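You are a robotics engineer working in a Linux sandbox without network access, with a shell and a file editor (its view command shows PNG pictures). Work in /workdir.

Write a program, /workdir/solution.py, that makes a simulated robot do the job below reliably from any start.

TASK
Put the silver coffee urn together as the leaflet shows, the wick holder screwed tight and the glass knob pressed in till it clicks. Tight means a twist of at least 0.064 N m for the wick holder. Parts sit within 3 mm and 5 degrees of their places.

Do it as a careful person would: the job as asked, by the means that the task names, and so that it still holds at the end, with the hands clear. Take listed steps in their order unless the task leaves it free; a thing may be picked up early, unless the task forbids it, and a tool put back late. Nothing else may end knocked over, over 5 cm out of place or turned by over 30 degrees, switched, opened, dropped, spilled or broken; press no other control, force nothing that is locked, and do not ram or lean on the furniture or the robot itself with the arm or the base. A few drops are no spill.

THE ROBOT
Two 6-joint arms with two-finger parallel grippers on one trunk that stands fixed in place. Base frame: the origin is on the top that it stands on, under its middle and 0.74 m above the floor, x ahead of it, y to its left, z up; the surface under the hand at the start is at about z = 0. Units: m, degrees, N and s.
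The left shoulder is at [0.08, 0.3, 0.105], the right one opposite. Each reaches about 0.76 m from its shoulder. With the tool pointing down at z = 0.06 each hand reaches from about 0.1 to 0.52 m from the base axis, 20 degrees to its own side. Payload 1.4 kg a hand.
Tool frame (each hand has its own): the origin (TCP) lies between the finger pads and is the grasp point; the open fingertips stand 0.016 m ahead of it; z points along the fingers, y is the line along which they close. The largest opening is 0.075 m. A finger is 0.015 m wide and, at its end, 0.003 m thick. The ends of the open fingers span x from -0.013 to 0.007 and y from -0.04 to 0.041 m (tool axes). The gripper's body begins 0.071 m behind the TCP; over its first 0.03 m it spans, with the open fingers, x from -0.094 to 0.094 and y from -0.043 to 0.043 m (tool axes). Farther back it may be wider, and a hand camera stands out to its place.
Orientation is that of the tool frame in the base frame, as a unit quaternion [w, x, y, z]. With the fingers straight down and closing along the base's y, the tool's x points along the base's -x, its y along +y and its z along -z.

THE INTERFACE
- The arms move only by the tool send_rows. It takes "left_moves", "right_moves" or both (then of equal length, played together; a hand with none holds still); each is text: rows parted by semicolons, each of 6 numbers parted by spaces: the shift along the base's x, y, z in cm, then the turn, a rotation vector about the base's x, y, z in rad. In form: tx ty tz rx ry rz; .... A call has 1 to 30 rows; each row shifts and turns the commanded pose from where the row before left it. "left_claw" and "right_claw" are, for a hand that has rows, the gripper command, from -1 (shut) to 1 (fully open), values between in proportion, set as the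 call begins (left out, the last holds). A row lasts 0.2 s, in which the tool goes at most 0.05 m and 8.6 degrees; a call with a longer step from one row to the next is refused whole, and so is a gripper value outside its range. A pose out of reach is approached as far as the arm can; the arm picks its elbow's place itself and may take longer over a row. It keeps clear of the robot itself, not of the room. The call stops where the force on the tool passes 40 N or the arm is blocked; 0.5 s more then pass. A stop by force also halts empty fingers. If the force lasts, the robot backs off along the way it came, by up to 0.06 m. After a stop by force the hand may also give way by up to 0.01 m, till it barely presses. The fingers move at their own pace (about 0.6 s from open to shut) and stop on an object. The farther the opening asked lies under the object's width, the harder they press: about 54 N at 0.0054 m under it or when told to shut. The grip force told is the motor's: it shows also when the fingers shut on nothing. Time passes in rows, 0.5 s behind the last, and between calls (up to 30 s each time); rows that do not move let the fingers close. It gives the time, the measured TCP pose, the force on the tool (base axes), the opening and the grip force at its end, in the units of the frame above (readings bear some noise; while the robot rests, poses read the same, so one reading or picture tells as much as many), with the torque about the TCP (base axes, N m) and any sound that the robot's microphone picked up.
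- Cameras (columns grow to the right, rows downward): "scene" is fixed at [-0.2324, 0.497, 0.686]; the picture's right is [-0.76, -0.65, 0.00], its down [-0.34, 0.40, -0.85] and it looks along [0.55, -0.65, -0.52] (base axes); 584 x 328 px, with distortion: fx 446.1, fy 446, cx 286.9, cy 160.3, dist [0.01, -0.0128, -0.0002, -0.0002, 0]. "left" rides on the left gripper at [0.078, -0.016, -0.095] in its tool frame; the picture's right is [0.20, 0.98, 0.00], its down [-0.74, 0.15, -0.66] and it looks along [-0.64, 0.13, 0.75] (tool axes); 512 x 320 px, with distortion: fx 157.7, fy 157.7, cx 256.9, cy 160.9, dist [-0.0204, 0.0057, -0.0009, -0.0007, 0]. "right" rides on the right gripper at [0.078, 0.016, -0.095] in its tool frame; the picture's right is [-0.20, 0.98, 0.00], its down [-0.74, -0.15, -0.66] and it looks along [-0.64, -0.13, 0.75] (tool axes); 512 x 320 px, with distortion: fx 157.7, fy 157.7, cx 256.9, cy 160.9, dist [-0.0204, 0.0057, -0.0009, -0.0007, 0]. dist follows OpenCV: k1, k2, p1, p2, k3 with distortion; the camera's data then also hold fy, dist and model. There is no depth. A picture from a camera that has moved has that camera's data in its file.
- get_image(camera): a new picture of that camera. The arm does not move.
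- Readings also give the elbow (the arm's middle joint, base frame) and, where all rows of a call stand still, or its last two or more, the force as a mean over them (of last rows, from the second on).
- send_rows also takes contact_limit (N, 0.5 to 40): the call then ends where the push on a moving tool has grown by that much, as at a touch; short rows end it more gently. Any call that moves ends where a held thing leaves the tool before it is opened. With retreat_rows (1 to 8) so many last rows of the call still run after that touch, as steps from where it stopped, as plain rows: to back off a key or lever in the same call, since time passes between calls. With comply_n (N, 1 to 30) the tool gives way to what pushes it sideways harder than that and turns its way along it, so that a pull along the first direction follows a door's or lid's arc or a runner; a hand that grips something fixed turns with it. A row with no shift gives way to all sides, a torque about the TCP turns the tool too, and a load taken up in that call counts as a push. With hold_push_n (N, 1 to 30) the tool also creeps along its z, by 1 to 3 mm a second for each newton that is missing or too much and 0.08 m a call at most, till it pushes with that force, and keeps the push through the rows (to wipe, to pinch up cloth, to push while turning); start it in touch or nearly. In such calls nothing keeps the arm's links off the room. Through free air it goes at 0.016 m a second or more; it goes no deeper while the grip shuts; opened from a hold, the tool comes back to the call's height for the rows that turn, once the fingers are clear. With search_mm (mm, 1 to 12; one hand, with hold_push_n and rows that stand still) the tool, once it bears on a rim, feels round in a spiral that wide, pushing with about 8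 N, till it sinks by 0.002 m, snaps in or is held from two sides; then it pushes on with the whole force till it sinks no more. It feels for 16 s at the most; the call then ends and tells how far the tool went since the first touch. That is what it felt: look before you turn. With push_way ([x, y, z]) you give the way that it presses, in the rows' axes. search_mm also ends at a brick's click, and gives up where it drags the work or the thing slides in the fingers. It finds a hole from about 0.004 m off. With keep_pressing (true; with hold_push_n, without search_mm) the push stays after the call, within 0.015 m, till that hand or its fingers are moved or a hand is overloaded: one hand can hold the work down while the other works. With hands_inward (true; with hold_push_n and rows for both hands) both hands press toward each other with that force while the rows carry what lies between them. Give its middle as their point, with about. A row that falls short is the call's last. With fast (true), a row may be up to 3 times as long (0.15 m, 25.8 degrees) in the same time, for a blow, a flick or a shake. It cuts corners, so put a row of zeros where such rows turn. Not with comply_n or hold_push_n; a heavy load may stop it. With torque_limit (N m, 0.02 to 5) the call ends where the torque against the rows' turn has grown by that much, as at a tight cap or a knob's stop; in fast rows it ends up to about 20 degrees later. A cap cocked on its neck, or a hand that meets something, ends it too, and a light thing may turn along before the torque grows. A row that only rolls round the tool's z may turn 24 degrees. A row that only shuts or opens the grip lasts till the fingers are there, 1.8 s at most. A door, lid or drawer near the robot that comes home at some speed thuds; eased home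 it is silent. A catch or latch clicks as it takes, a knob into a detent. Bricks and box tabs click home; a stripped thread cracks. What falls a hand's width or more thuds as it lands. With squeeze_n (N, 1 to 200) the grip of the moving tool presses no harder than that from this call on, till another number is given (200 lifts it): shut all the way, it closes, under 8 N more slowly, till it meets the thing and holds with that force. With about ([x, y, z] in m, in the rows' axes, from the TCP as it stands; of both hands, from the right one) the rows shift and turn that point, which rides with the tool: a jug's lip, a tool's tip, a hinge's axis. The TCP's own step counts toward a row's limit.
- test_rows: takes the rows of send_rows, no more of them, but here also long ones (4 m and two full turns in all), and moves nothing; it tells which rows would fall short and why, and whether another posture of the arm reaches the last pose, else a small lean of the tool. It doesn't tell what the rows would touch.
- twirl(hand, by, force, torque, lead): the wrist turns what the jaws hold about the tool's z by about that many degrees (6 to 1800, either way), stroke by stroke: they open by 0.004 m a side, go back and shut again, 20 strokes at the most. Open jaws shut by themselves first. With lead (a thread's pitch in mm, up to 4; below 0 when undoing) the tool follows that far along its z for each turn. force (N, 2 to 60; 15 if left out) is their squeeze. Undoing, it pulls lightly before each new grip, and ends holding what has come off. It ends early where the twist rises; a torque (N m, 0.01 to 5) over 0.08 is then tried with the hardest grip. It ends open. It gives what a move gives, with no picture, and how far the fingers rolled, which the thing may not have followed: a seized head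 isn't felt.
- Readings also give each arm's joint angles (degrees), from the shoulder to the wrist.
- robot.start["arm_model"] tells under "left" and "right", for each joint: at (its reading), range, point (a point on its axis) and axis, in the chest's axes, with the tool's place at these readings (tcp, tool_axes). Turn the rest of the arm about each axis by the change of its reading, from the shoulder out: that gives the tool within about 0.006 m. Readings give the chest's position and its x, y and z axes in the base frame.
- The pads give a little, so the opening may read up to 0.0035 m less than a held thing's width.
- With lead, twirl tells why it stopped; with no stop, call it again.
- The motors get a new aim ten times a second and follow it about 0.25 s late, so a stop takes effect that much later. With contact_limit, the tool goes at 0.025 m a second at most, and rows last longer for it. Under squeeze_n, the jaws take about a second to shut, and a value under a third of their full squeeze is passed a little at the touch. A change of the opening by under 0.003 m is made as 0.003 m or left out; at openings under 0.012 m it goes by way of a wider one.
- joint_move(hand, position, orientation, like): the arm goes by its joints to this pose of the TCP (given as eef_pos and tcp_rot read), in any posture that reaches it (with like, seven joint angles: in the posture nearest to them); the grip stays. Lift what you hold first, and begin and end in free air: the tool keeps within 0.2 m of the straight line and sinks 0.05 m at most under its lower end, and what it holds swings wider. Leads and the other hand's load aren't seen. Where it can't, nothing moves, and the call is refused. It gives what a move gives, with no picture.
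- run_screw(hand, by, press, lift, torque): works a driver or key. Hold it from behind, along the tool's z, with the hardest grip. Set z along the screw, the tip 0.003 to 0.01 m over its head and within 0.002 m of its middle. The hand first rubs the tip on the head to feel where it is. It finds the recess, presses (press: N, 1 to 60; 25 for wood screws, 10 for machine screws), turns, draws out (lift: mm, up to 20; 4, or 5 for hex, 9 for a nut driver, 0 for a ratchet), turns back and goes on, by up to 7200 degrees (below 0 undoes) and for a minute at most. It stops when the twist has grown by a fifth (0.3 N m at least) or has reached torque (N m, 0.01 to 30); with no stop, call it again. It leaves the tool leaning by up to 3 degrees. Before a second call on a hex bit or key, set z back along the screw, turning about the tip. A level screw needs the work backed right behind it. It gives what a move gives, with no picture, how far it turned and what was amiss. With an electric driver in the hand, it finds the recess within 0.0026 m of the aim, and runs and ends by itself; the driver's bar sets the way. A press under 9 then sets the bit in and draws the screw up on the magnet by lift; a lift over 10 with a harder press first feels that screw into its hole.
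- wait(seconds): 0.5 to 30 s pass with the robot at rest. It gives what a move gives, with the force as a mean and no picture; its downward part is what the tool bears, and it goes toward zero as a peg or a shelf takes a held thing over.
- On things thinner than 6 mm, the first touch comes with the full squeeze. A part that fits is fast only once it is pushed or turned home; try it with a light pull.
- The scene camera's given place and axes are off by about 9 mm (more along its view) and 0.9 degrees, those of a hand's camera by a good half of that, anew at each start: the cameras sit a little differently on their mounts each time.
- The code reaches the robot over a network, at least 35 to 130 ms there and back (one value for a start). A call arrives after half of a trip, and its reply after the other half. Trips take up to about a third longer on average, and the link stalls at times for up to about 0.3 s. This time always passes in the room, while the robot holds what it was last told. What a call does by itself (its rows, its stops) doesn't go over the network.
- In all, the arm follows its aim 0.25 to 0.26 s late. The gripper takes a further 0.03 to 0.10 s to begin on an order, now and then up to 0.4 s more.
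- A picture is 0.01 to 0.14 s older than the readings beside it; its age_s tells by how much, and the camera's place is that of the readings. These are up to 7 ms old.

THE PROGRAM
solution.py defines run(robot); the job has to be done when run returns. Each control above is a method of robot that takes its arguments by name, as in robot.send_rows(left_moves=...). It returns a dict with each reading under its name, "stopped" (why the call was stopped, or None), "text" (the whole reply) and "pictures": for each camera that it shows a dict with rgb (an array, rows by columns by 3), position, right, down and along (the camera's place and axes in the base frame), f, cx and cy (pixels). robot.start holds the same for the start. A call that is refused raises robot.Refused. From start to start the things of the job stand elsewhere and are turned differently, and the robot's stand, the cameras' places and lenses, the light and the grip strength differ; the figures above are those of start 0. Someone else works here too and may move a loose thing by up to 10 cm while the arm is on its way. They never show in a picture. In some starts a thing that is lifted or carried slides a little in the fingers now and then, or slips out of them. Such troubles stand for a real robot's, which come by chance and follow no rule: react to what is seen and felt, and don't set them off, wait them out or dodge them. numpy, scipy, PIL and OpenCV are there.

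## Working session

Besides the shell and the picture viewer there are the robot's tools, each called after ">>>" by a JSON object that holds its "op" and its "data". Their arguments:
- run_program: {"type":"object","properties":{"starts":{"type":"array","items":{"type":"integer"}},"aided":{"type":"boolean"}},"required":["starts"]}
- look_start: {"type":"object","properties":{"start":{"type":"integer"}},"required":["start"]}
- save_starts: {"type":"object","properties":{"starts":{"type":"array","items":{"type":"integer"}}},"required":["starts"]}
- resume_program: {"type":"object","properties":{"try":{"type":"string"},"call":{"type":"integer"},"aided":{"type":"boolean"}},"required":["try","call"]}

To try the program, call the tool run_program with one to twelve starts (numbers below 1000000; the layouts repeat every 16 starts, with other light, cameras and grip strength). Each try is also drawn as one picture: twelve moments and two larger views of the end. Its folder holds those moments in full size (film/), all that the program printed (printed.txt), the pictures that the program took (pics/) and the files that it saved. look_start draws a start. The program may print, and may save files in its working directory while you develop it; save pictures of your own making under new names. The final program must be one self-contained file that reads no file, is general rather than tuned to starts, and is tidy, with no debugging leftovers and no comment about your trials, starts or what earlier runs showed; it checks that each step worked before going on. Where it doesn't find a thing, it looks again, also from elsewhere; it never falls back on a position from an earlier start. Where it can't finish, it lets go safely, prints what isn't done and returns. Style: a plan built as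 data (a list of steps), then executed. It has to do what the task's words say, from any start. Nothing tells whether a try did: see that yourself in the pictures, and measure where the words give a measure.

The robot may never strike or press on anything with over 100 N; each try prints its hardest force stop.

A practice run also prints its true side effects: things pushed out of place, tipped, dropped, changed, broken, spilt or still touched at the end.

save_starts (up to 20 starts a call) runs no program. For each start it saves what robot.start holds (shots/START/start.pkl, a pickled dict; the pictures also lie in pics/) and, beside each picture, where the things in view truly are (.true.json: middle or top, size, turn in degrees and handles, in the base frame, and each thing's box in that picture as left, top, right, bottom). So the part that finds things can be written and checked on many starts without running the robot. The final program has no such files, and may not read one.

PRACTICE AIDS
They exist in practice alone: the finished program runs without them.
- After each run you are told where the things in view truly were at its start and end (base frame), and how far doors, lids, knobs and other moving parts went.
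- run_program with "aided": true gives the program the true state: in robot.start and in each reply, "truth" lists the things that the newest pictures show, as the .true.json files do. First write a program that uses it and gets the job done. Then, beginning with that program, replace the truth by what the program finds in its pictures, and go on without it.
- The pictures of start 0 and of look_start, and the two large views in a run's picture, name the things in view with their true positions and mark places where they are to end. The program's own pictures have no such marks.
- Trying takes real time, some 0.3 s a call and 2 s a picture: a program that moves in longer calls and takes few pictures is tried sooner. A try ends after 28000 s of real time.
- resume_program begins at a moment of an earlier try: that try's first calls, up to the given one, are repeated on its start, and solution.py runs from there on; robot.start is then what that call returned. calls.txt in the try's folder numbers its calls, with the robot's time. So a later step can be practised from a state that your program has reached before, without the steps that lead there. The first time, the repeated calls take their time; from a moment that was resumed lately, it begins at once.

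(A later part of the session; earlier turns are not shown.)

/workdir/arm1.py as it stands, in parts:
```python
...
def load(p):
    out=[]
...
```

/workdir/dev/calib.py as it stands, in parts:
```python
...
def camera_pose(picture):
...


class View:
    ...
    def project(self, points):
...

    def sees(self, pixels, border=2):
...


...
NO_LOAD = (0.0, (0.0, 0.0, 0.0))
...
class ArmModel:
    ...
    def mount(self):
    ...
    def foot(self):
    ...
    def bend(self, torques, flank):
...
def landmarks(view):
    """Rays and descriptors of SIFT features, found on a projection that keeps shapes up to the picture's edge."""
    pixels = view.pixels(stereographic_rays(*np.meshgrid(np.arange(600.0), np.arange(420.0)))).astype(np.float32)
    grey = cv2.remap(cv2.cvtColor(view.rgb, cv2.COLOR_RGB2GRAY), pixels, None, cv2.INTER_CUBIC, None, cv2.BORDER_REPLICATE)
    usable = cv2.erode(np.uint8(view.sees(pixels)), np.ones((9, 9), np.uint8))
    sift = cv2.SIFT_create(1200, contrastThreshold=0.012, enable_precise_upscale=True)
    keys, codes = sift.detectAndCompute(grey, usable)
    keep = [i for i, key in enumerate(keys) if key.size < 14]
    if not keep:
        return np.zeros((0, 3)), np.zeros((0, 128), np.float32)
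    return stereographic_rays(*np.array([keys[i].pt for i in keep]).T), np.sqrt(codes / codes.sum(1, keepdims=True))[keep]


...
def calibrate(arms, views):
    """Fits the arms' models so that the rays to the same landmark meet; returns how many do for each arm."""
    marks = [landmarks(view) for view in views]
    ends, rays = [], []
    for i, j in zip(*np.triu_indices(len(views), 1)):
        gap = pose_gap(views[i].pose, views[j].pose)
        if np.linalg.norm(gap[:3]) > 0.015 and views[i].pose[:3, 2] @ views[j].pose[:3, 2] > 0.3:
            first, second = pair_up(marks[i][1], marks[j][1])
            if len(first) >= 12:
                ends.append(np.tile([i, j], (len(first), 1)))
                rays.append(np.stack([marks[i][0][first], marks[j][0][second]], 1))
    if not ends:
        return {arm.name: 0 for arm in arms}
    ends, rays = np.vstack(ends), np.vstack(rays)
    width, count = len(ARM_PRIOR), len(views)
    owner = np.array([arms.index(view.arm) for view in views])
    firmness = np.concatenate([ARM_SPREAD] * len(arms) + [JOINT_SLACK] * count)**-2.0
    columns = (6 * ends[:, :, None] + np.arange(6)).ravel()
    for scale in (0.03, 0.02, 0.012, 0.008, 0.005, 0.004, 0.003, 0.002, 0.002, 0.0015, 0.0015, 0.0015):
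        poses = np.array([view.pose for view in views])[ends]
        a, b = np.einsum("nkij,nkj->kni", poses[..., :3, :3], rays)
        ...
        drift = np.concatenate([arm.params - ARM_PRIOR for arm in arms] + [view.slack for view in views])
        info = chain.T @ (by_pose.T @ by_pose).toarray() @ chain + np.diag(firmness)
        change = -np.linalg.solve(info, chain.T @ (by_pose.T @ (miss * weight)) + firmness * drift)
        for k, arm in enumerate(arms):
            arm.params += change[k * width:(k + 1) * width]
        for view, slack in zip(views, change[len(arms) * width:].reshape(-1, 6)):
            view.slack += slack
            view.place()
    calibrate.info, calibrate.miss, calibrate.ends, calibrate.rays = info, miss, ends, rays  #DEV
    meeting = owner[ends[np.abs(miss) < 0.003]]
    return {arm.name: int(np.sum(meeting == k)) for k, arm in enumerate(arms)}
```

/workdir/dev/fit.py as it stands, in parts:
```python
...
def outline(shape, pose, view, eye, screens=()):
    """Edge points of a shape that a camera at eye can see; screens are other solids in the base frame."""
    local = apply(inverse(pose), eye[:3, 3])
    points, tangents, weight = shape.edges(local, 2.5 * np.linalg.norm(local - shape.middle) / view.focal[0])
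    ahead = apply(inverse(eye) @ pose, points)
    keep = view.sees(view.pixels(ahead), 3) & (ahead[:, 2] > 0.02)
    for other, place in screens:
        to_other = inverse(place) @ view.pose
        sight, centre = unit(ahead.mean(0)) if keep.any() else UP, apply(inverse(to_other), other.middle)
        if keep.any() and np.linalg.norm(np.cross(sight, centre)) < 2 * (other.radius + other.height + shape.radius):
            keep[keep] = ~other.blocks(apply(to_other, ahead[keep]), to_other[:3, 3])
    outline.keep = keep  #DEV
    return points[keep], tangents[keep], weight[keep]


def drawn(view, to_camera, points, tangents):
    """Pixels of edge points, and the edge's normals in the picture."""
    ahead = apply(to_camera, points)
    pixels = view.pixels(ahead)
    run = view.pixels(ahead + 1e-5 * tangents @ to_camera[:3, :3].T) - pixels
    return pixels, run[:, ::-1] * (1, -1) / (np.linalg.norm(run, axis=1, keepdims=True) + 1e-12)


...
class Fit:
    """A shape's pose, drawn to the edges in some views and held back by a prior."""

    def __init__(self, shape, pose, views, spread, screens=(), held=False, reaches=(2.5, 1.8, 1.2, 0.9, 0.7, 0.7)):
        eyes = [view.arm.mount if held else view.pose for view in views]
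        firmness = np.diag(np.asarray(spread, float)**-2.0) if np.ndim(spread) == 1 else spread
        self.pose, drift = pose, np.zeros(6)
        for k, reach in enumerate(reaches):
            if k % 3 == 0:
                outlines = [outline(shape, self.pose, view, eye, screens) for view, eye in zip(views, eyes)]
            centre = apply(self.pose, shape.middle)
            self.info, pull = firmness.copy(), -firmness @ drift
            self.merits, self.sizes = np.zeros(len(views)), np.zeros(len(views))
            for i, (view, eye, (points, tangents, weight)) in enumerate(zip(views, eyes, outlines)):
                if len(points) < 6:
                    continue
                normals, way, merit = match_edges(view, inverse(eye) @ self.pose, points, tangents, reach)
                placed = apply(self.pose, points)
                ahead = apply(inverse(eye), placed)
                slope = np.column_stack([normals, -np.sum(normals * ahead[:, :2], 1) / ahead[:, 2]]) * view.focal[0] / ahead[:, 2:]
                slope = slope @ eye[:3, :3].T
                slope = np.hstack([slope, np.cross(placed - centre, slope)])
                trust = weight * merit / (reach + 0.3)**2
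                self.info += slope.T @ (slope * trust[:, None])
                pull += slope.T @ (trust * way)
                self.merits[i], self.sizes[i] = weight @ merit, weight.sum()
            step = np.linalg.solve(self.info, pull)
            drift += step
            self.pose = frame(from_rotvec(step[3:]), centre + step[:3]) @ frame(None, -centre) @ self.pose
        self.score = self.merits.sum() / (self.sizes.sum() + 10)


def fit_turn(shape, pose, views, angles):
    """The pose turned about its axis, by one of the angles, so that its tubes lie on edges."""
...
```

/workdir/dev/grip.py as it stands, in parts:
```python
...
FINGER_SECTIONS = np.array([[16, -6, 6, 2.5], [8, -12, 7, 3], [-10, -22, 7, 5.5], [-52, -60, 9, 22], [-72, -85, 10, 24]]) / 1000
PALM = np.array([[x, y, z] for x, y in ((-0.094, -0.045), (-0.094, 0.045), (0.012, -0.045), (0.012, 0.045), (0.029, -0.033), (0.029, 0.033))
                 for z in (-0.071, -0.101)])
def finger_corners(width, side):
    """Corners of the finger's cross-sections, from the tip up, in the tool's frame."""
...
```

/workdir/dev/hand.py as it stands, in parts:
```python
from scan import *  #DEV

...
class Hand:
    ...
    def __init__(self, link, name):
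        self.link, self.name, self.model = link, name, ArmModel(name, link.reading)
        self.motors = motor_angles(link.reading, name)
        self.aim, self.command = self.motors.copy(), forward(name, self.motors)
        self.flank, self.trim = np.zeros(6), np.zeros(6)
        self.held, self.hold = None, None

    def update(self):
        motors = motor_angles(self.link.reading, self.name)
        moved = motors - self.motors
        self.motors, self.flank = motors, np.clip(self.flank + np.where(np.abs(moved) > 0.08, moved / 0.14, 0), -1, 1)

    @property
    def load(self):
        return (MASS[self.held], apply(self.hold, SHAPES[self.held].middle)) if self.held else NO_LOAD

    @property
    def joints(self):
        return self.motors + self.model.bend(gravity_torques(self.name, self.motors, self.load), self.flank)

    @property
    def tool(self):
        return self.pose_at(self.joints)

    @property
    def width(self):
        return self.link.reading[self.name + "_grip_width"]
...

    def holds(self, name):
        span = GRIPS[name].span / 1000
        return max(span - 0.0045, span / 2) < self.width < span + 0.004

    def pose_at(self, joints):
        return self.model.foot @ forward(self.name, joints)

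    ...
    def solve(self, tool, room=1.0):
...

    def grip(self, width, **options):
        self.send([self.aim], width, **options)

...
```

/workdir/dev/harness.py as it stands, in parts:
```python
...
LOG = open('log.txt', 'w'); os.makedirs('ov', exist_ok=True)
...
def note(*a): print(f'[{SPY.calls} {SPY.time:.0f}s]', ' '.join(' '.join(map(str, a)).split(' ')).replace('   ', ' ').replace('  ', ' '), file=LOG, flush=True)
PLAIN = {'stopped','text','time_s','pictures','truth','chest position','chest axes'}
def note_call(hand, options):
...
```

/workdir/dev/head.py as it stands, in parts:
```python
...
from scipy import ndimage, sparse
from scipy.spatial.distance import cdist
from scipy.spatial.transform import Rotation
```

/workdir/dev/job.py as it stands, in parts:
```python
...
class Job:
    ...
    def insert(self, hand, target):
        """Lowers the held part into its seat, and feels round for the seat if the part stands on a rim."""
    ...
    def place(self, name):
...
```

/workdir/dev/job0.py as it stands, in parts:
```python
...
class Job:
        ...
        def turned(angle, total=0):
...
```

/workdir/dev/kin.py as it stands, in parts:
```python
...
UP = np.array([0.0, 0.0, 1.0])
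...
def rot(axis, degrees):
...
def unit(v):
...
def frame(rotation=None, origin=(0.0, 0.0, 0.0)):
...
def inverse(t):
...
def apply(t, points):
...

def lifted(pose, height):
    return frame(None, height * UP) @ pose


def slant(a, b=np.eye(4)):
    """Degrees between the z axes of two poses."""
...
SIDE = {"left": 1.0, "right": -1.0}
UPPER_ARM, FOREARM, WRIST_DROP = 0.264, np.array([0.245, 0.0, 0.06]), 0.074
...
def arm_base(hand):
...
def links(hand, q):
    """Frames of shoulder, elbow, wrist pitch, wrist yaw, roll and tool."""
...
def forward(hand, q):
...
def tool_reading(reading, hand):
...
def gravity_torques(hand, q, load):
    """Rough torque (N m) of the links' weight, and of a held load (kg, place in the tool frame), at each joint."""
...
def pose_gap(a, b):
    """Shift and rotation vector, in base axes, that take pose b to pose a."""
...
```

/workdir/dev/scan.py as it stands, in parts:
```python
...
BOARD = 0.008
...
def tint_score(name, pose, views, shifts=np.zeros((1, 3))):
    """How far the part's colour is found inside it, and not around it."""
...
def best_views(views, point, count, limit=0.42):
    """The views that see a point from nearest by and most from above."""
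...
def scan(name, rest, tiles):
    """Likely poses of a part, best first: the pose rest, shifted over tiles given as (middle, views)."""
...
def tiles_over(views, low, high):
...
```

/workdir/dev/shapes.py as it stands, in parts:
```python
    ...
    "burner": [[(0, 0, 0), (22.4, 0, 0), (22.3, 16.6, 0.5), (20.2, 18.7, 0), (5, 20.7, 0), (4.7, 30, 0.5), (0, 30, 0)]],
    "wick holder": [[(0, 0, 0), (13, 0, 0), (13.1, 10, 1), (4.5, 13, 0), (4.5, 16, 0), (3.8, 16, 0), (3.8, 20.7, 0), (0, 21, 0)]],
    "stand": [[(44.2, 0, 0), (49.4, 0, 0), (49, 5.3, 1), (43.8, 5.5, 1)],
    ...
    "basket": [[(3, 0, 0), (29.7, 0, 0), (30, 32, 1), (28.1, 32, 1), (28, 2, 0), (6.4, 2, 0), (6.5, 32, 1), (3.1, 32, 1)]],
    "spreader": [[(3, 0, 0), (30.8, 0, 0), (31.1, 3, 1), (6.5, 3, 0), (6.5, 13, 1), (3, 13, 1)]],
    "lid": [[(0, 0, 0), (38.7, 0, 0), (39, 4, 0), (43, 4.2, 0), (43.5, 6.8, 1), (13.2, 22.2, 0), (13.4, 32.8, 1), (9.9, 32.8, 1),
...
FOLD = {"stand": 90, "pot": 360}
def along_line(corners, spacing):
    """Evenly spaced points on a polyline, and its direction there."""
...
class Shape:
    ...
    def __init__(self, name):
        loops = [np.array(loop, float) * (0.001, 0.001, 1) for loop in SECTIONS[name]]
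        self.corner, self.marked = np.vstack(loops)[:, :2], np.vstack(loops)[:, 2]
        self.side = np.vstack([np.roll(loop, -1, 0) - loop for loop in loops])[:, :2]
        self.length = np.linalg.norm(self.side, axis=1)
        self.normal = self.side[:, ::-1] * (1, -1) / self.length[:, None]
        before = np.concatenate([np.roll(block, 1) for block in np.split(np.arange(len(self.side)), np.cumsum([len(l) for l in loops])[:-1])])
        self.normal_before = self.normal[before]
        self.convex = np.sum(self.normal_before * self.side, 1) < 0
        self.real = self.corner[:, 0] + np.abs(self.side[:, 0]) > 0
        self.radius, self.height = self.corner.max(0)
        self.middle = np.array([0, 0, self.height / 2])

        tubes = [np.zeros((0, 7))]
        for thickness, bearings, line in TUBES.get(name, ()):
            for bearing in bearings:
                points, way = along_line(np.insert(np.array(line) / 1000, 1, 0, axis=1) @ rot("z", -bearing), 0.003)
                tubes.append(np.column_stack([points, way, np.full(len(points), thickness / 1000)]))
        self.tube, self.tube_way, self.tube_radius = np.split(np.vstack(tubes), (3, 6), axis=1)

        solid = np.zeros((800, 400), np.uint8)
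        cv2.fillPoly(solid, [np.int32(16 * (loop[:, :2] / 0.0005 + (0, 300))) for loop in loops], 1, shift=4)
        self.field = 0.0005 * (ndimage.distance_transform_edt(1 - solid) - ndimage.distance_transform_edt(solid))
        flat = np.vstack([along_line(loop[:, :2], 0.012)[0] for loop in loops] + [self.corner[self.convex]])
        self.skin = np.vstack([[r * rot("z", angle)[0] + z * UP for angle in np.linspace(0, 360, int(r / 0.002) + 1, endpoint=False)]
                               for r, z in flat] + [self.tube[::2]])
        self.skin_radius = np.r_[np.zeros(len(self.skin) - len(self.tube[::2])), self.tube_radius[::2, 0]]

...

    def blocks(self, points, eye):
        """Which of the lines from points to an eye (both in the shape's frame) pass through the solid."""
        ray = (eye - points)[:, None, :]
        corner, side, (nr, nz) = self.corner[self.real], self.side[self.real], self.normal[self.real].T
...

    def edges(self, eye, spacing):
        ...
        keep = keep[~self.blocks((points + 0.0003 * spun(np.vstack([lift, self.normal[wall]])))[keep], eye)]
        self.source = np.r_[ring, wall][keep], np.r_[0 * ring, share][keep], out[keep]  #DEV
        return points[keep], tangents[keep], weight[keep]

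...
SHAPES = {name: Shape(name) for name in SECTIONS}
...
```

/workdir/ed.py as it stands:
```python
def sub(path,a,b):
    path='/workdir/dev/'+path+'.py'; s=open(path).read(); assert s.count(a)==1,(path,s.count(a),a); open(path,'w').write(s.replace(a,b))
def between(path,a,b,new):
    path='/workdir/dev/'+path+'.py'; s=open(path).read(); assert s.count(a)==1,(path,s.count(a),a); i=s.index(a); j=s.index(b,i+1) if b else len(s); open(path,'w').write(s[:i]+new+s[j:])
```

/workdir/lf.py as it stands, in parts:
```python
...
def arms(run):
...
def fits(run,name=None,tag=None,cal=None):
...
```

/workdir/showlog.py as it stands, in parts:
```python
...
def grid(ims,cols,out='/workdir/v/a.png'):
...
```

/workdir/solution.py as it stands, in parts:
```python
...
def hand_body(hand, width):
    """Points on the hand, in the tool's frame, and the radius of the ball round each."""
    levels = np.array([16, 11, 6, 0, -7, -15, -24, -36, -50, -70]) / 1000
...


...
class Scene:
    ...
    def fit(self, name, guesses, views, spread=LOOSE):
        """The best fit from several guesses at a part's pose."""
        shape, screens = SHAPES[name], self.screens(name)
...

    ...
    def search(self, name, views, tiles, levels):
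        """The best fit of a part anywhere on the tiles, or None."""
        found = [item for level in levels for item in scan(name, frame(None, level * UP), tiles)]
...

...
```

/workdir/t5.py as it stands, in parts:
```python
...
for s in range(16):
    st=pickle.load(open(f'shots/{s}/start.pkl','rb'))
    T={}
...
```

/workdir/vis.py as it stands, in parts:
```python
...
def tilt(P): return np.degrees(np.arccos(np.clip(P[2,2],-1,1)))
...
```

```bash
cd /workdir; cat > arm2.py <<'E'
from lf import *
from showlog import grid
ims=[]
for s in range(16):
    st=pickle.load(open(f'shots/{s}/start.pkl','rb')); pic=st['pictures']['scene']; T=inverse(camera_pose(pic))
    def pr(p): a=apply(T,p); return (a[...,:2]/a[...,2:]*pic['f']+(pic['cx'],pic['cy'])),a[...,2]
    for h in ('left','right'):
        tool=tool_reading(st,h); c,d=pr(apply(tool,(-0.02,0,-.06))); hh=0.115*pic['f']/d
        if not(20<c[0]<564 and 30<c[1]<300): continue
        Z=170/hh; A=np.array([[Z,0,170-Z*c[0]],[0,Z,170-Z*c[1]]]); im=cv2.warpAffine((255*(pic['rgb']/255.)**.55).astype(np.uint8),A,(340,340),flags=cv2.INTER_CUBIC)
        for side in (-1,1):
            C=pr(apply(tool,finger_corners(0.075,side)))[0]@A[:,:2].T+A[:,2]
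            for k in range(4): cv2.polylines(im,[np.int32(C[:,k])],False,(255,0,0),1,cv2.LINE_AA)
        view=tool[:3,:3].T@unit(np.array(pic['position'])-tool[:3,3])
        cv2.putText(im,f'{s} {h} {view.round(1)}',(3,14),0,.5,(255,255,0)); ims.append((d,im))
print(len(ims)); grid([i for _,i in sorted(ims,key=lambda x:x[0])][:9],3)
E
python3 arm2.py
```

```text
29
```

View /workdir/v/a.png

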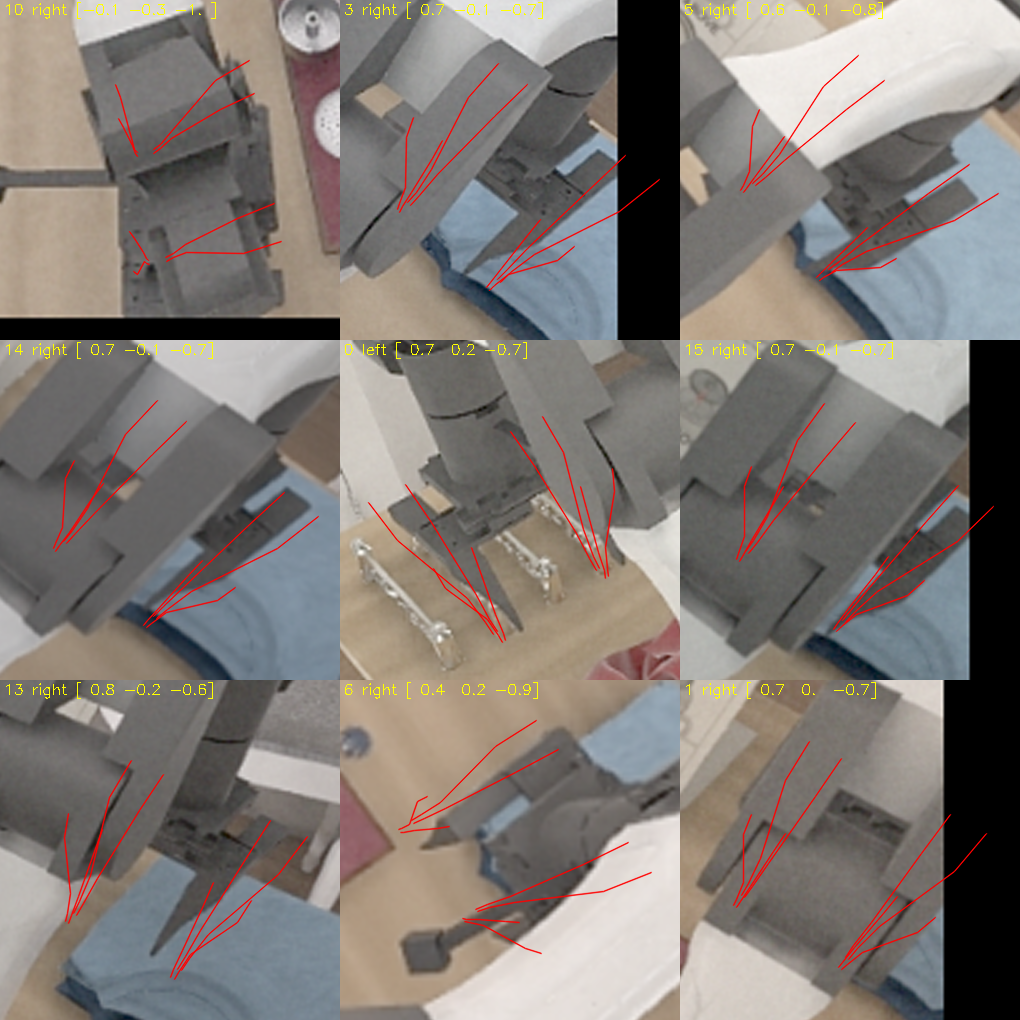

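```bash
cd /workdir; cat > arm3.py <<'E'
from lf import *
def load(p):
    out=[]
    with open(p,'rb') as f:
        while True:
            try: out.append(pickle.load(f))
            except EOFError: return out
import re
G={}; hits=[]
for run in sorted(glob.glob('runs/021_*'))+sorted(glob.glob('runs/019_*')):
    A,_=arms(run); C=load(run+'/calls.pkl'); R=load(run+'/fits.pkl'); F=[(r['call'],r['poses']) for r in R]; end=min([r['call'] for r in R if r['tag']=='trial']+[1e9])-25
    W={int(l.split()[0]):float(l.split()[-2]) for l in open(run+'/moves.txt')}
    for c in C:
        ps=[p for k,p in F if k<=c['call']]
        if not ps or c['call']>end: continue
        a=A[c['hand']]; tool=a.foot@forward(a.name,c['motors']+a.bend(gravity_torques(a.name,c['motors'],NO_LOAD),0))
        lag=pose_gap(forward(a.name,c['motors']),forward(a.name,c['aim']))[:3]
        for n,p in ps[-1].items():
            if n==c['held']: continue
            t=apply(inverse(tool)@p,SHAPES[n].skin)*1000; t[:,1]=np.abs(t[:,1])-W[c['call']]*500
            t=t[(t[:,2]<-15)&(t[:,2]>-105)&(t[:,1]>-2)&(t[:,1]<40)&(t[:,0]<-10)&(t[:,0]>-110)]
            if len(t) and lag[2]>0.006: hits.append((run[-2:],c['call'],n,round(lag[2]*1000))); continue
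            for x,y,z in t: k=(int(-z//10),int(max(y,0)//10)); G[k]=max(G.get(k,(-999,)),(round(x),run[-2:],c['call']))
for z in range(1,11): print(-z*10,[G.get((z,y),'') for y in range(4)])
print(hits[:14])
E
python3 arm3.py
```

```text
-10 [(-70, '42', 371), (-72, '42', 213), (-30, '37', 114), (-16, '41', 85)]
-20 [(-72, '42', 371), (-72, '42', 213), (-44, '50', 262), (-10, '38', 113)]
-30 [(-74, '48', 191), (-73, '42', 213), (-75, '42', 222), (-10, '38', 113)]
-40 [(-76, '48', 197), (-74, '42', 368), (-75, '42', 222), (-10, '38', 113)]
-50 [(-81, '42', 234), (-75, '42', 368), (-75, '42', 222), (-10, '38', 113)]
-60 [(-100, '42', 233), (-102, '42', 230), (-108, '42', 230), (-10, '38', 113)]
-70 ['', '', '', '']
-80 ['', '', '', '']
-90 ['', '', '', '']
-100 ['', '', '', '']
[('42', 215, 'pot', 8), ('42', 215, 'stand', 8), ('42', 216, 'pot', 14), ('42', 216, 'stand', 14), ('42', 217, 'pot', 17), ('42', 217, 'stand', 17), ('42', 218, 'pot', 9), ('42', 218, 'stand', 9), ('42', 227, 'pot', 7), ('42', 227, 'stand', 7), ('42', 232, 'pot', 10), ('42', 232, 'stand', 10), ('48', 193, 'pot', 7), ('48', 194, 'pot', 14)]
```

```bash
cd /workdir; cat > arm4.py <<'E'
from lf import *
def load(p):
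    out=[]
    with open(p,'rb') as f:
        while True:
            try: out.append(pickle.load(f))
            except EOFError: return out
for run,calls in (('runs/021_start42',(213,215,216,217,218,222,227,232)),('runs/021_start48',(191,192,193,194,195,196,197))):
    A,_=arms(run); C=load(run+'/calls.pkl'); F=[(r['call'],r['poses']) for r in load(run+'/fits.pkl')]
    W={int(l.split()[0]):float(l.split()[-2]) for l in open(run+'/moves.txt')}
    for c in C:
        if c['call'] not in calls: continue
        a=A[c['hand']]; tool=a.foot@forward(a.name,c['motors']+a.bend(gravity_torques(a.name,c['motors'],NO_LOAD),0)); p=[p for k,p in F if k<=c['call']][-1]['pot']
        S=SHAPES['pot']; t=apply(inverse(tool)@p,S.skin)*1000; t[:,2]-=S.skin_radius*1000; t=t[(t[:,2]<-35)&(np.abs(t[:,1])<60)]; 
        w=c['wrench']; Fo,To=tool[:3,:3].T@w[:3],tool[:3,:3].T@w[3:]; r0=np.cross(Fo,To)/(Fo@Fo); r=r0+Fo*(-0.05-r0[2])/Fo[2]
        print(run[-2:],c['call'],'w',W[c['call']],'lag',round(1000*pose_gap(forward(a.name,c['motors']),forward(a.name,c['aim']))[2]),'F',Fo,'at',(r*1000).round(),t[np.argsort(t[:,2]-t[:,0])[:2]].round().tolist())
E
python3 arm4.py
```

```text
42 213 w 0.0589 lag 0 F [-0.3  0.6 -0.4] at [-84.  79. -50.] [[-75.0, -53.0, -37.0], [-77.0, -58.0, -38.0]]
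42 215 w 0.0589 lag 8 F [ 1.7  1.9 -6.5] at [-64. -31. -50.] [[-74.0, -52.0, -47.0], [-76.0, -57.0, -48.0]]
42 216 w 0.0585 lag 14 F [  3.    3.5 -11.5] at [-76. -51. -50.] [[-74.0, -52.0, -48.0], [-75.0, -57.0, -48.0]]
42 217 w 0.0585 lag 17 F [  2.    4.  -14.3] at [-78. -53. -50.] [[-73.0, -52.0, -48.0], [-75.0, -57.0, -49.0]]
42 218 w 0.0433 lag 9 F [-0.4  0.5 -7.4] at [-23.  -1. -50.] [[-74.0, -53.0, -59.0], [-76.0, -58.0, -60.0]]
42 222 w 0.0433 lag 0 F [-0.4  0.2  0.1] at [-90.  18. -50.] [[-77.0, -55.0, -57.0], [-78.0, -60.0, -58.0]]
42 227 w 0.0433 lag 7 F [ 0.8  1.3 -5.4] at [ -6.  12. -50.] [[-84.0, 34.0, -58.0], [-88.0, 34.0, -61.0]]
42 232 w 0.0433 lag 10 F [-1.3  0.6 -9.4] at [ -9.  -8. -50.] [[-81.0, 35.0, -56.0], [-85.0, 34.0, -59.0]]
48 191 w 0.059 lag -1 F [ 1.   3.2 -0.1] at [161. 491. -50.] [[-70.0, 6.0, -38.0], [-70.0, 18.0, -38.0]]
48 193 w 0.059 lag 7 F [ 0.8  1.4 -4.1] at [-87.  32. -50.] [[-69.0, 6.0, -49.0], [-70.0, 18.0, -49.0]]
48 194 w 0.059 lag 14 F [-0.  -2.3 -8.8] at [-66.  16. -50.] [[-69.0, 6.0, -49.0], [-70.0, 18.0, -49.0]]
48 195 w 0.0592 lag 16 F [  0.3  -1.3 -11. ] at [-81.  20. -50.] [[-69.0, 6.0, -50.0], [-70.0, 18.0, -50.0]]
48 196 w 0.0415 lag 16 F [-0.7  1.7 -9. ] at [-104.    3.  -50.] [[-70.0, -1.0, -50.0], [-70.0, 11.0, -50.0]]
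48 197 w 0.0413 lag 0 F [1.2 0.6 1.3] at [-18.  -5. -50.] [[-71.0, -2.0, -44.0], [-72.0, 11.0, -43.0]]
```

```bash
cd /workdir
mkdir -p old; cp dev/{scene,plan,job,hand}.py old/
python3 - <<'E'
import sys; sys.path.insert(0,'/workdir')
from ed import *
sub('head','import re\nfrom collections import namedtuple\n','import copy\nimport heapq\nimport re\nfrom collections import namedtuple\n')
sub('head','from scipy.spatial.distance','from scipy.spatial import ConvexHull\nfrom scipy.spatial.distance')
sub('kin','''def lifted(pose, height):
    return frame(None, height * UP) @ pose''','''def lifted(pose, height, way=UP):
    return frame(None, height * way) @ pose''')
sub('calib','meet; returns how many do for each arm."""','meet; returns the points where they do."""')
sub('calib','return {arm.name: 0 for arm in arms}','return np.zeros((0, 3))')
between('calib','    calibrate.info,',None,'''    across = np.cross(a, b)
    parallax = np.sum(across**2, 1)
    distance = np.sum(np.cross(baseline, b) * across, 1) / (parallax + 1e-9)
    sound = (np.abs(miss) < 0.003) & (parallax > 0.04) & (distance > 0.05) & (distance < 0.7)
    return poses[sound, 0, :3, 3] + distance[sound, None] * a[sound]
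''')
sub('shapes','''        self.middle = np.array([0, 0, self.height / 2])
''','''        self.middle, self.glass = np.array([0, 0, self.height / 2]), name == "knob"
''')
sub('shapes','''    def blocks(self, points, eye):''','''    def resting_tilts(self):
        """The tilts at which the solid can lie on a flat top."""
        hull = ConvexHull(np.vstack([self.corner, self.corner * (-1, 1)]))
        lengths = np.linalg.norm(np.diff(hull.points[hull.simplices], axis=1)[:, 0], axis=1)
        return sorted({round(np.degrees(np.arccos(-face[1]))) for face in hull.equations[lengths > 0.0075]})

    def laid(self, axes, spot):
        """The pose, with these axes, in which the solid has its middle over a spot and just touches it."""
        middle = axes @ self.middle
        return frame(axes, spot - (middle[0], middle[1], np.min(self.skin @ axes[2] - self.skin_radius)))

    def blocks(self, points, eye):''')
sub('shapes','''        self.source = np.r_[ring, wall][keep], np.r_[0 * ring, share][keep], out[keep]  #DEV
''','')
sub('fit','''    outline.keep = keep  #DEV
''','')
sub('fit','''def drawn(view,''','''def in_sight(shape, pose, view, eye, screens):
    """Whether the most of a shape's outline is clear of other solids."""
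    return len(outline(shape, pose, view, eye, screens)[0]) > 0.6 * len(outline(shape, pose, view, eye)[0]) + 4


def drawn(view,''')
sub('fit','''    """A shape's pose, drawn to the edges in some views and held back by a prior."""''','''    """A shape's pose, drawn to the edges in some views and held back by a prior. Edges don't tell how glass is turned."""''')
sub('fit','''np.diag(np.asarray(spread, float)**-2.0) if np.ndim(spread) == 1 else spread''','''np.diag((spread * np.repeat([1, 0.001 if shape.glass else 1], 3))**-2.0)''')
sub('hand','from scan import *','from glass import *')
sub('hand','''        self.held, self.hold = None, None''','''        self.held, self.hold, self.grip = None, None, None''')
between('hand','    def holds(self, name):','    def pose_at','''    @property
    def holds(self):
        """Whether the opening is that of the grip."""
        span = self.grip.span / 1000
        return max(span - 0.0045, span / 2) < self.width < span + 0.004

''')
sub('hand','    def grip(self, width, **options):','    def jaws(self, width, **options):')
E
cat > dev/glass.py <<'E'
from scan import *  #DEV

# ----------------------------------------------------------- the glass knob
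SPOKES = np.array([rot("z", angle)[:2, 0] for angle in range(0, 360, 5)])
RADII = np.arange(0.004, 0.022, 0.00025)
KNOB_RESTS = [rot("z", bearing) @ rot("y", tilt) for tilt in SHAPES["knob"].resting_tilts() for bearing in range(0, 360, 10 if tilt % 180 else 360)]


class Silhouette:
    """A view of the knob, unrolled about its middle: how well its outline would lie at each spoke and radius."""

    def __init__(self, view, middle):
        sight = middle - view.pose[:3, 3]
        aside = unit(np.cross(sight, view.pose[:3, 1]))
        self.axes, self.distance = np.array([aside, np.cross(unit(sight), aside), unit(sight)]), np.linalg.norm(sight)
        pixels = view.project(middle + RADII[:, None] * (SPOKES @ self.axes[:2])[:, None]).astype(np.float32)
        rgb = cv2.remap(view.rgb.astype(np.float32), pixels, None, cv2.INTER_LINEAR)
        rgb = ndimage.gaussian_filter(rgb, (0.5, 1, 0), mode=("wrap", "nearest", "nearest"))
        hue = rgb / (rgb.sum(2, keepdims=True) + 30)
        glass, ground = np.median(hue[:, :16], (0, 1)), np.median(hue[:, 52:60], 1)[:, None]
        contrast = np.linalg.norm(glass - ground, axis=2)
        inside = np.clip(np.linalg.norm(hue - ground, axis=2) / np.maximum(contrast, 0.03) / 0.7, 0, 1)
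        weight = np.clip(contrast / 0.05, 0, 1) * view.sees(pixels, 0)
        merit = np.cumsum((2 * inside - 1) * weight, 1) / 10
        self.merit = np.maximum(merit - merit.max(1, keepdims=True) + weight, 0)

    def profile(self, points):
        """The radius, along each spoke, of the outline of points given about the middle."""
        x, y, depth = self.axes @ points.T
        radii = np.zeros(len(SPOKES))
        spoke = np.rint(np.arctan2(y, x) / (2 * np.pi) * len(SPOKES)).astype(int) % len(SPOKES)
        np.maximum.at(radii, spoke, np.hypot(x, y) / (1 + depth / self.distance))
        return radii

    def match(self, profile, reach):
        """The best score of a profile that may shift and shrink a little, and that shift."""
        steps = np.arange(-reach, reach + 1e-6, 0.0004)
        changes = np.array(list(product(steps, steps, (-0.0008, -0.0004, 0))))
        index = np.rint(np.interp(profile + changes[:, :2] @ SPOKES.T + changes[:, 2:], RADII, np.arange(len(RADII)))).astype(int)
        scores = self.merit[np.arange(len(SPOKES)), index].mean(1) - 0.015 * np.sum(changes[:, :2]**2, 1) / reach**2
        return scores.max(), changes[scores.argmax(), :2] @ self.axes[:2]


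def fit_knob(middle, views):
    """The knob's pose, how well it fits, and its lead over the best pose of another tilt."""
    shape = SHAPES["knob"]
    section = along_line(shape.corner[1:-1], 0.0007)[0]
    skin = np.vstack([np.insert(np.vstack([section, shape.corner]), 1, 0, axis=1) @ rot("z", angle) for angle in range(0, 360, 4)]) - shape.middle

    def centred(profiles, reach):
        info, pull = 0.01 * np.eye(3), np.zeros(3)
        for silhouette, profile in zip(silhouettes, profiles):
            score, shift = silhouette.match(profile, reach)
            info, pull = info + score * silhouette.axes[:2].T @ silhouette.axes[:2], pull + score * shift
        return middle + np.linalg.solve(info, pull)

    silhouettes = [Silhouette(view, middle) for view in views]
    for reach in (0.004, 0.004, 0.002):
        middle = centred([np.full(len(SPOKES), 0.0142)] * len(views), reach)
        silhouettes = [Silhouette(view, middle) for view in views]
    profiles = [[silhouette.profile(skin @ rest.T) for silhouette in silhouettes] for rest in KNOB_RESTS]
    scores = np.array([np.mean([s.match(profile, 0.0012)[0] for s, profile in zip(silhouettes, row)]) for row in profiles])
    best = scores.argmax()
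    rival = max(score for score, rest in zip(scores, KNOB_RESTS) if abs(rest[2, 2] - KNOB_RESTS[best][2, 2]) > 0.01)
    return frame(KNOB_RESTS[best], centred(profiles[best], 0.0012)) @ frame(None, -shape.middle), scores[best], scores[best] - rival
E
cat > dev/scene.py <<'E'
from hand import *  #DEV

# ---------------------------------------------------------------- the table
LOOSE = np.array([0.01, 0.01, 0.01, 0.2, 0.2, 0.2])
KNOWN = np.array([0.001, 0.001, 0.0007, 0.012, 0.012, 0.012])
WORK_AREA = np.array([(0.08, -0.75), (0.5, 0.55)])
BY_SIZE = ("pot", "stand", "lid", "basket", "spreader", "burner", "stem", "wick holder", "knob")
CONVINCING, PLAIN = 0.3, 0.42
CLUTTER = 0.06


def first(pair):
    return pair[0]


def middle_of(name, pose):
    return apply(pose, SHAPES[name].middle)


def variants(name, pose):
    """The pose, and the same tipped a little about the part's middle."""
    middle = middle_of(name, pose)
    tips = [rot("z", bearing) @ rot("y", 14) @ rot("z", -bearing) for bearing in range(0, 360, 60) if not SHAPES[name].glass]
    return [pose] + [frame(tip, middle) @ frame(None, -middle) @ pose for tip in tips]


def fallen_axes(name):
    """The ways in which a part may lie, or lean on something."""
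    shape = SHAPES[name]
    size = np.hypot(shape.radius, shape.height / 2)
    return [rot("z", bearing) @ rot("y", tilt) for tilt in {0, 16, 32, 48, *shape.resting_tilts()}
            for bearing in np.linspace(0, 360, int(800 * size * np.sin(np.radians(tilt))) + 1, endpoint=False)]


def hand_body(hand, width):
    """Points on the hand, in the tool's frame, and the radius of the ball round each."""
    levels = np.array([16, 11, 6, 0, -7, -15, -24, -36, -50, -70]) / 1000
    points = [PALM, list(product((-0.094, -0.06, -0.025, 0.012), np.linspace(-0.045, 0.045, 5), [-0.071])),
              list(product(np.linspace(-0.081, -0.008, 6), np.linspace(-1, 1, 9) * (width / 2 + 0.025), [-0.047]))]
    for side in (-1, 1):
        corners = finger_corners(width, side)[::-1].reshape(len(FINGER_SECTIONS), 12)
        rings = np.column_stack([np.interp(levels, corners[:, 2], column) for column in corners.T]).reshape(-1, 4, 3)
        points += [rings.reshape(-1, 3), (rings[:, :2] + rings[:, 2:]).reshape(-1, 3) / 2]
    points, camera = np.vstack(points), hand.model.mount[:3, 3]
    balls = [(*camera, 0.02), (0.05, camera[1], -0.108, 0.01), (0.025, camera[1], -0.118, 0.012), (-0.044, 0, -0.125, 0.045), (-0.044, 0, -0.17, 0.045)]
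    return np.vstack([points, np.array(balls)[:, :3]]), np.r_[np.zeros(len(points)), np.array(balls)[:, 3]]


def arm_body(hand, joints):
    """The middles of balls, of 0.05 m radius, that cover the arm from shoulder to wrist."""
    shoulder, elbow, pitch = links(hand.name, joints)[:3]
    return apply(hand.model.foot, np.vstack([apply(shoulder, np.linspace(0.06, UPPER_ARM, 5)[:, None] * UP),
                                             apply(elbow, np.linspace(FOREARM * UP, FOREARM, 6)),
                                             apply(pitch, [(0, 0, -0.04), (0, 0, -0.08), (0.05, 0, -0.08)])]))


def distance_to_bar(points, start, end):
    way = end - start
    share = np.clip((points - start) @ way / (way @ way), 0, 1)
    return np.linalg.norm(points - start - share[:, None] * way, axis=1)


def leaflet_faces(landmarks):
    """The planes that bound the leaflet: its printed face, its two ends and its top."""
    points = landmarks[(landmarks[:, 2] > 0.11) & (np.abs(landmarks[:, :2]).max(1) < 0.8)]
    if len(points) < 100:
        return np.array([[0, 0, 0, 1.0]])
    middle, normal, near = np.median(points, 0), np.array([-1.0, 0, 0]), points
    for limit in (0.1, 0.04, 0.02, 0.01):
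        near = points[np.abs((points - middle) @ normal) < limit]
        middle = near.mean(0)
        normal = np.linalg.eigh(np.cov(near.T))[1][:, 0]
    along = unit(np.cross(normal, UP))
    ways = [(-np.sign(normal @ middle) * normal, 50, 0.005), (along, 99, 0.04), (-along, 99, 0.04), (UP, 99, 0.03)]
    return np.array([np.r_[way, -np.percentile(near @ way, rank) - margin] for way, rank, margin in ways])


class Scene:
    """Where the parts and the obstacles are believed to be."""

    def __init__(self, landmarks=np.zeros((0, 3))):
        self.poses, self.table, self.leaflet = {}, 0.0, leaflet_faces(landmarks)
        self.refuted = {name: [] for name in SHAPES}
        self.open_ground = ConvexHull([arm_base(hand)[:2] + (x, 0) for hand in SIDE for x in (0, 0.1)])

    def put(self, name, pose):
        """Notes a part's pose, and that the ground from the arms to there is free of clutter."""
        self.poses[name] = pose
        rim = middle_of(name, pose)[:2] + SHAPES[name].radius * SPOKES[::9]
        self.open_ground = ConvexHull(np.vstack([self.open_ground.points[self.open_ground.vertices], rim]))

    def without(self, name):
        rest = copy.copy(self)
        rest.poses = {other: pose for other, pose in self.poses.items() if other != name}
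        return rest

    def screens(self, name):
        return [(SHAPES[other], pose) for other, pose in self.poses.items() if other != name]

    def clearance(self, name, pose):
        """How far a part in that pose would be from the others; below zero where another fills the place."""
        skin, least = apply(pose, SHAPES[name].skin), 0.06
        for shape, other in self.screens(name):
            apart = np.linalg.norm((middle_of(name, pose) - apply(other, shape.middle))[:2])
            if apart < 0.6 * (shape.radius + SHAPES[name].radius):
                return -0.06
            if apart < 0.2:
                least = min(least, shape.distance(apply(inverse(other), skin)).min())
        return least

    def fit(self, name, guesses, views):
        """The best fit from several guesses at a part's pose."""
        shape, screens = SHAPES[name], self.screens(name)
        fits = [Fit(shape, guess, views, LOOSE, screens) for guess in guesses]
        best = max(fits, key=lambda fit: fit.score - 0.02 * (fit is not fits[0]))
        fit = Fit(shape, best.pose, views, LOOSE, screens)
        fit.views = views
        return fit

    def search(self, name, views, tiles, levels, fallen=False):
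        """The best fit of a part anywhere on the tiles, or None."""
        axes = fallen_axes(name) if fallen and not SHAPES[name].glass else [np.eye(3)]
        found = [item for level, turned in product(levels, axes) for item in scan(name, SHAPES[name].laid(turned, level * UP), tiles)]
        fits = []
        for _, pose in sorted(found, key=first, reverse=True):
            middle = middle_of(name, pose)
            nearest = best_views(views, middle, 5, 0.5)
            refuted = any(np.linalg.norm((middle - place)[:2]) < 0.015 for place in self.refuted[name])
            if nearest and not refuted and self.clearance(name, pose) > -0.005:
                fits.append((self.fit(name, [pose], nearest), pose))
            if len(fits) == (15 if fallen else 5):
                break
        if not fits:
            return None
        best, start = max(fits, key=lambda item: item[0].score * min(1.0, 2 * tint_score(name, item[0].pose, item[0].views)[0]))
        fit = self.fit(name, [best.pose] + variants(name, start)[1:], best.views)
        note("search", name, fallen, [round(f.score, 2) for f, _ in fits], round(fit.score, 2), fit.pose[:3, 3] * 1000, round(slant(fit.pose), 1))  #LOG
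        if name in FOLD:
            fit.pose = fit_turn(SHAPES[name], fit.pose, best_views(views, middle_of(name, fit.pose), 10, 0.5), range(0, FOLD[name], 3))
        return fit if fit.score > CONVINCING else None

    def search_round(self, name, views, point, reach, fallen=True):
        """The best fit of a part near a point: upright if that fits plainly, else lying any way."""
        tiles = tiles_over(views, np.maximum(point[:2] - reach, WORK_AREA[0] - 0.05), np.minimum(point[:2] + reach, WORK_AREA[1] + 0.05))
        levels = [self.table, self.table + BOARD]
        fits = [self.search(name, views, tiles, levels)]
        if fallen and not (fits[0] and fits[0].score > 0.5):
            fits.append(self.search(name, views, tiles, levels, True))
        return max(filter(None, fits), key=lambda fit: fit.score, default=None)

    def floor(self, points):
        """The height under each point: a board's, a little less round a part that lies lower, and more where there may be clutter."""
        edges = self.open_ground.equations
        outside = np.max(points[:, :2] @ edges[:, :2].T + edges[:, 2], 1)
        heights = self.table + BOARD + CLUTTER * np.clip((outside - 0.05) / 0.04, 0, 1)
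        for name, pose in self.poses.items():
            if name != "plinth":
                near = np.sum((points[:, :2] - middle_of(name, pose)[:2])**2, 1) < (SHAPES[name].radius + 0.03)**2
                heights[near] = np.minimum(heights[near], max(pose[2, 3] + np.min(SHAPES[name].skin @ pose[2, :3]), self.table - 0.002))
        return heights

    def gaps(self, hand, path, width, carried=None, ignore=()):
        """The least distance, along a path, from the arm and what it carries to each obstacle."""
        body, radius = hand_body(hand, width)
        if carried:
            name, hold = carried
            body, radius = np.vstack([body, apply(hold, SHAPES[name].skin)]), np.r_[radius, SHAPES[name].skin_radius]
        clouds = [apply(hand.pose_at(joints), body) for joints in path]
        base = arm_base(hand.name)
        own = min(np.min(distance_to_bar(cloud, base, links(hand.name, joints)[1][:3, 3]) - radius) for cloud, joints in zip(clouds, path))
        points, radius = np.vstack(clouds), np.tile(radius, len(path))
        low = points[:, 2] - radius < self.table + CLUTTER + 0.07
        gaps = [own - 0.04, np.min(distance_to_bar(points, base, base * (1, 1, 0)) - radius) - 0.055,
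                np.min(np.hypot(points[:, 0], points[:, 1]) - radius) - 0.055,
                np.min(points[low, 2] - radius[low] - self.floor(points[low]), initial=0.06)]
        points = np.vstack([points] + [arm_body(hand, joints) for joints in path])
        radius = np.r_[radius, np.full(len(points) - len(radius), 0.05)]
        gaps.append(np.min(np.max(points @ self.leaflet[:, :3].T + self.leaflet[:, 3], 1) - radius))
        for name, pose in self.poses.items():
            near = np.sum((points - middle_of(name, pose))**2, 1) < (radius + SHAPES[name].radius + SHAPES[name].height / 2 + 0.06)**2
            if name in ignore or not near.any():
                gaps.append(0.06)
            else:
                gaps.append(np.min(SHAPES[name].distance(apply(inverse(pose), points[near])) - radius[near]))
        return np.minimum(gaps, 0.06)
E
grep -n "field" dev/shapes.py | cut -c1-160
```

```text
66:        self.field = 0.0005 * (ndimage.distance_transform_edt(1 - solid) - ndimage.distance_transform_edt(solid))
75:        gap = ndimage.map_coordinates(self.field, cell, order=1, mode="nearest")
```

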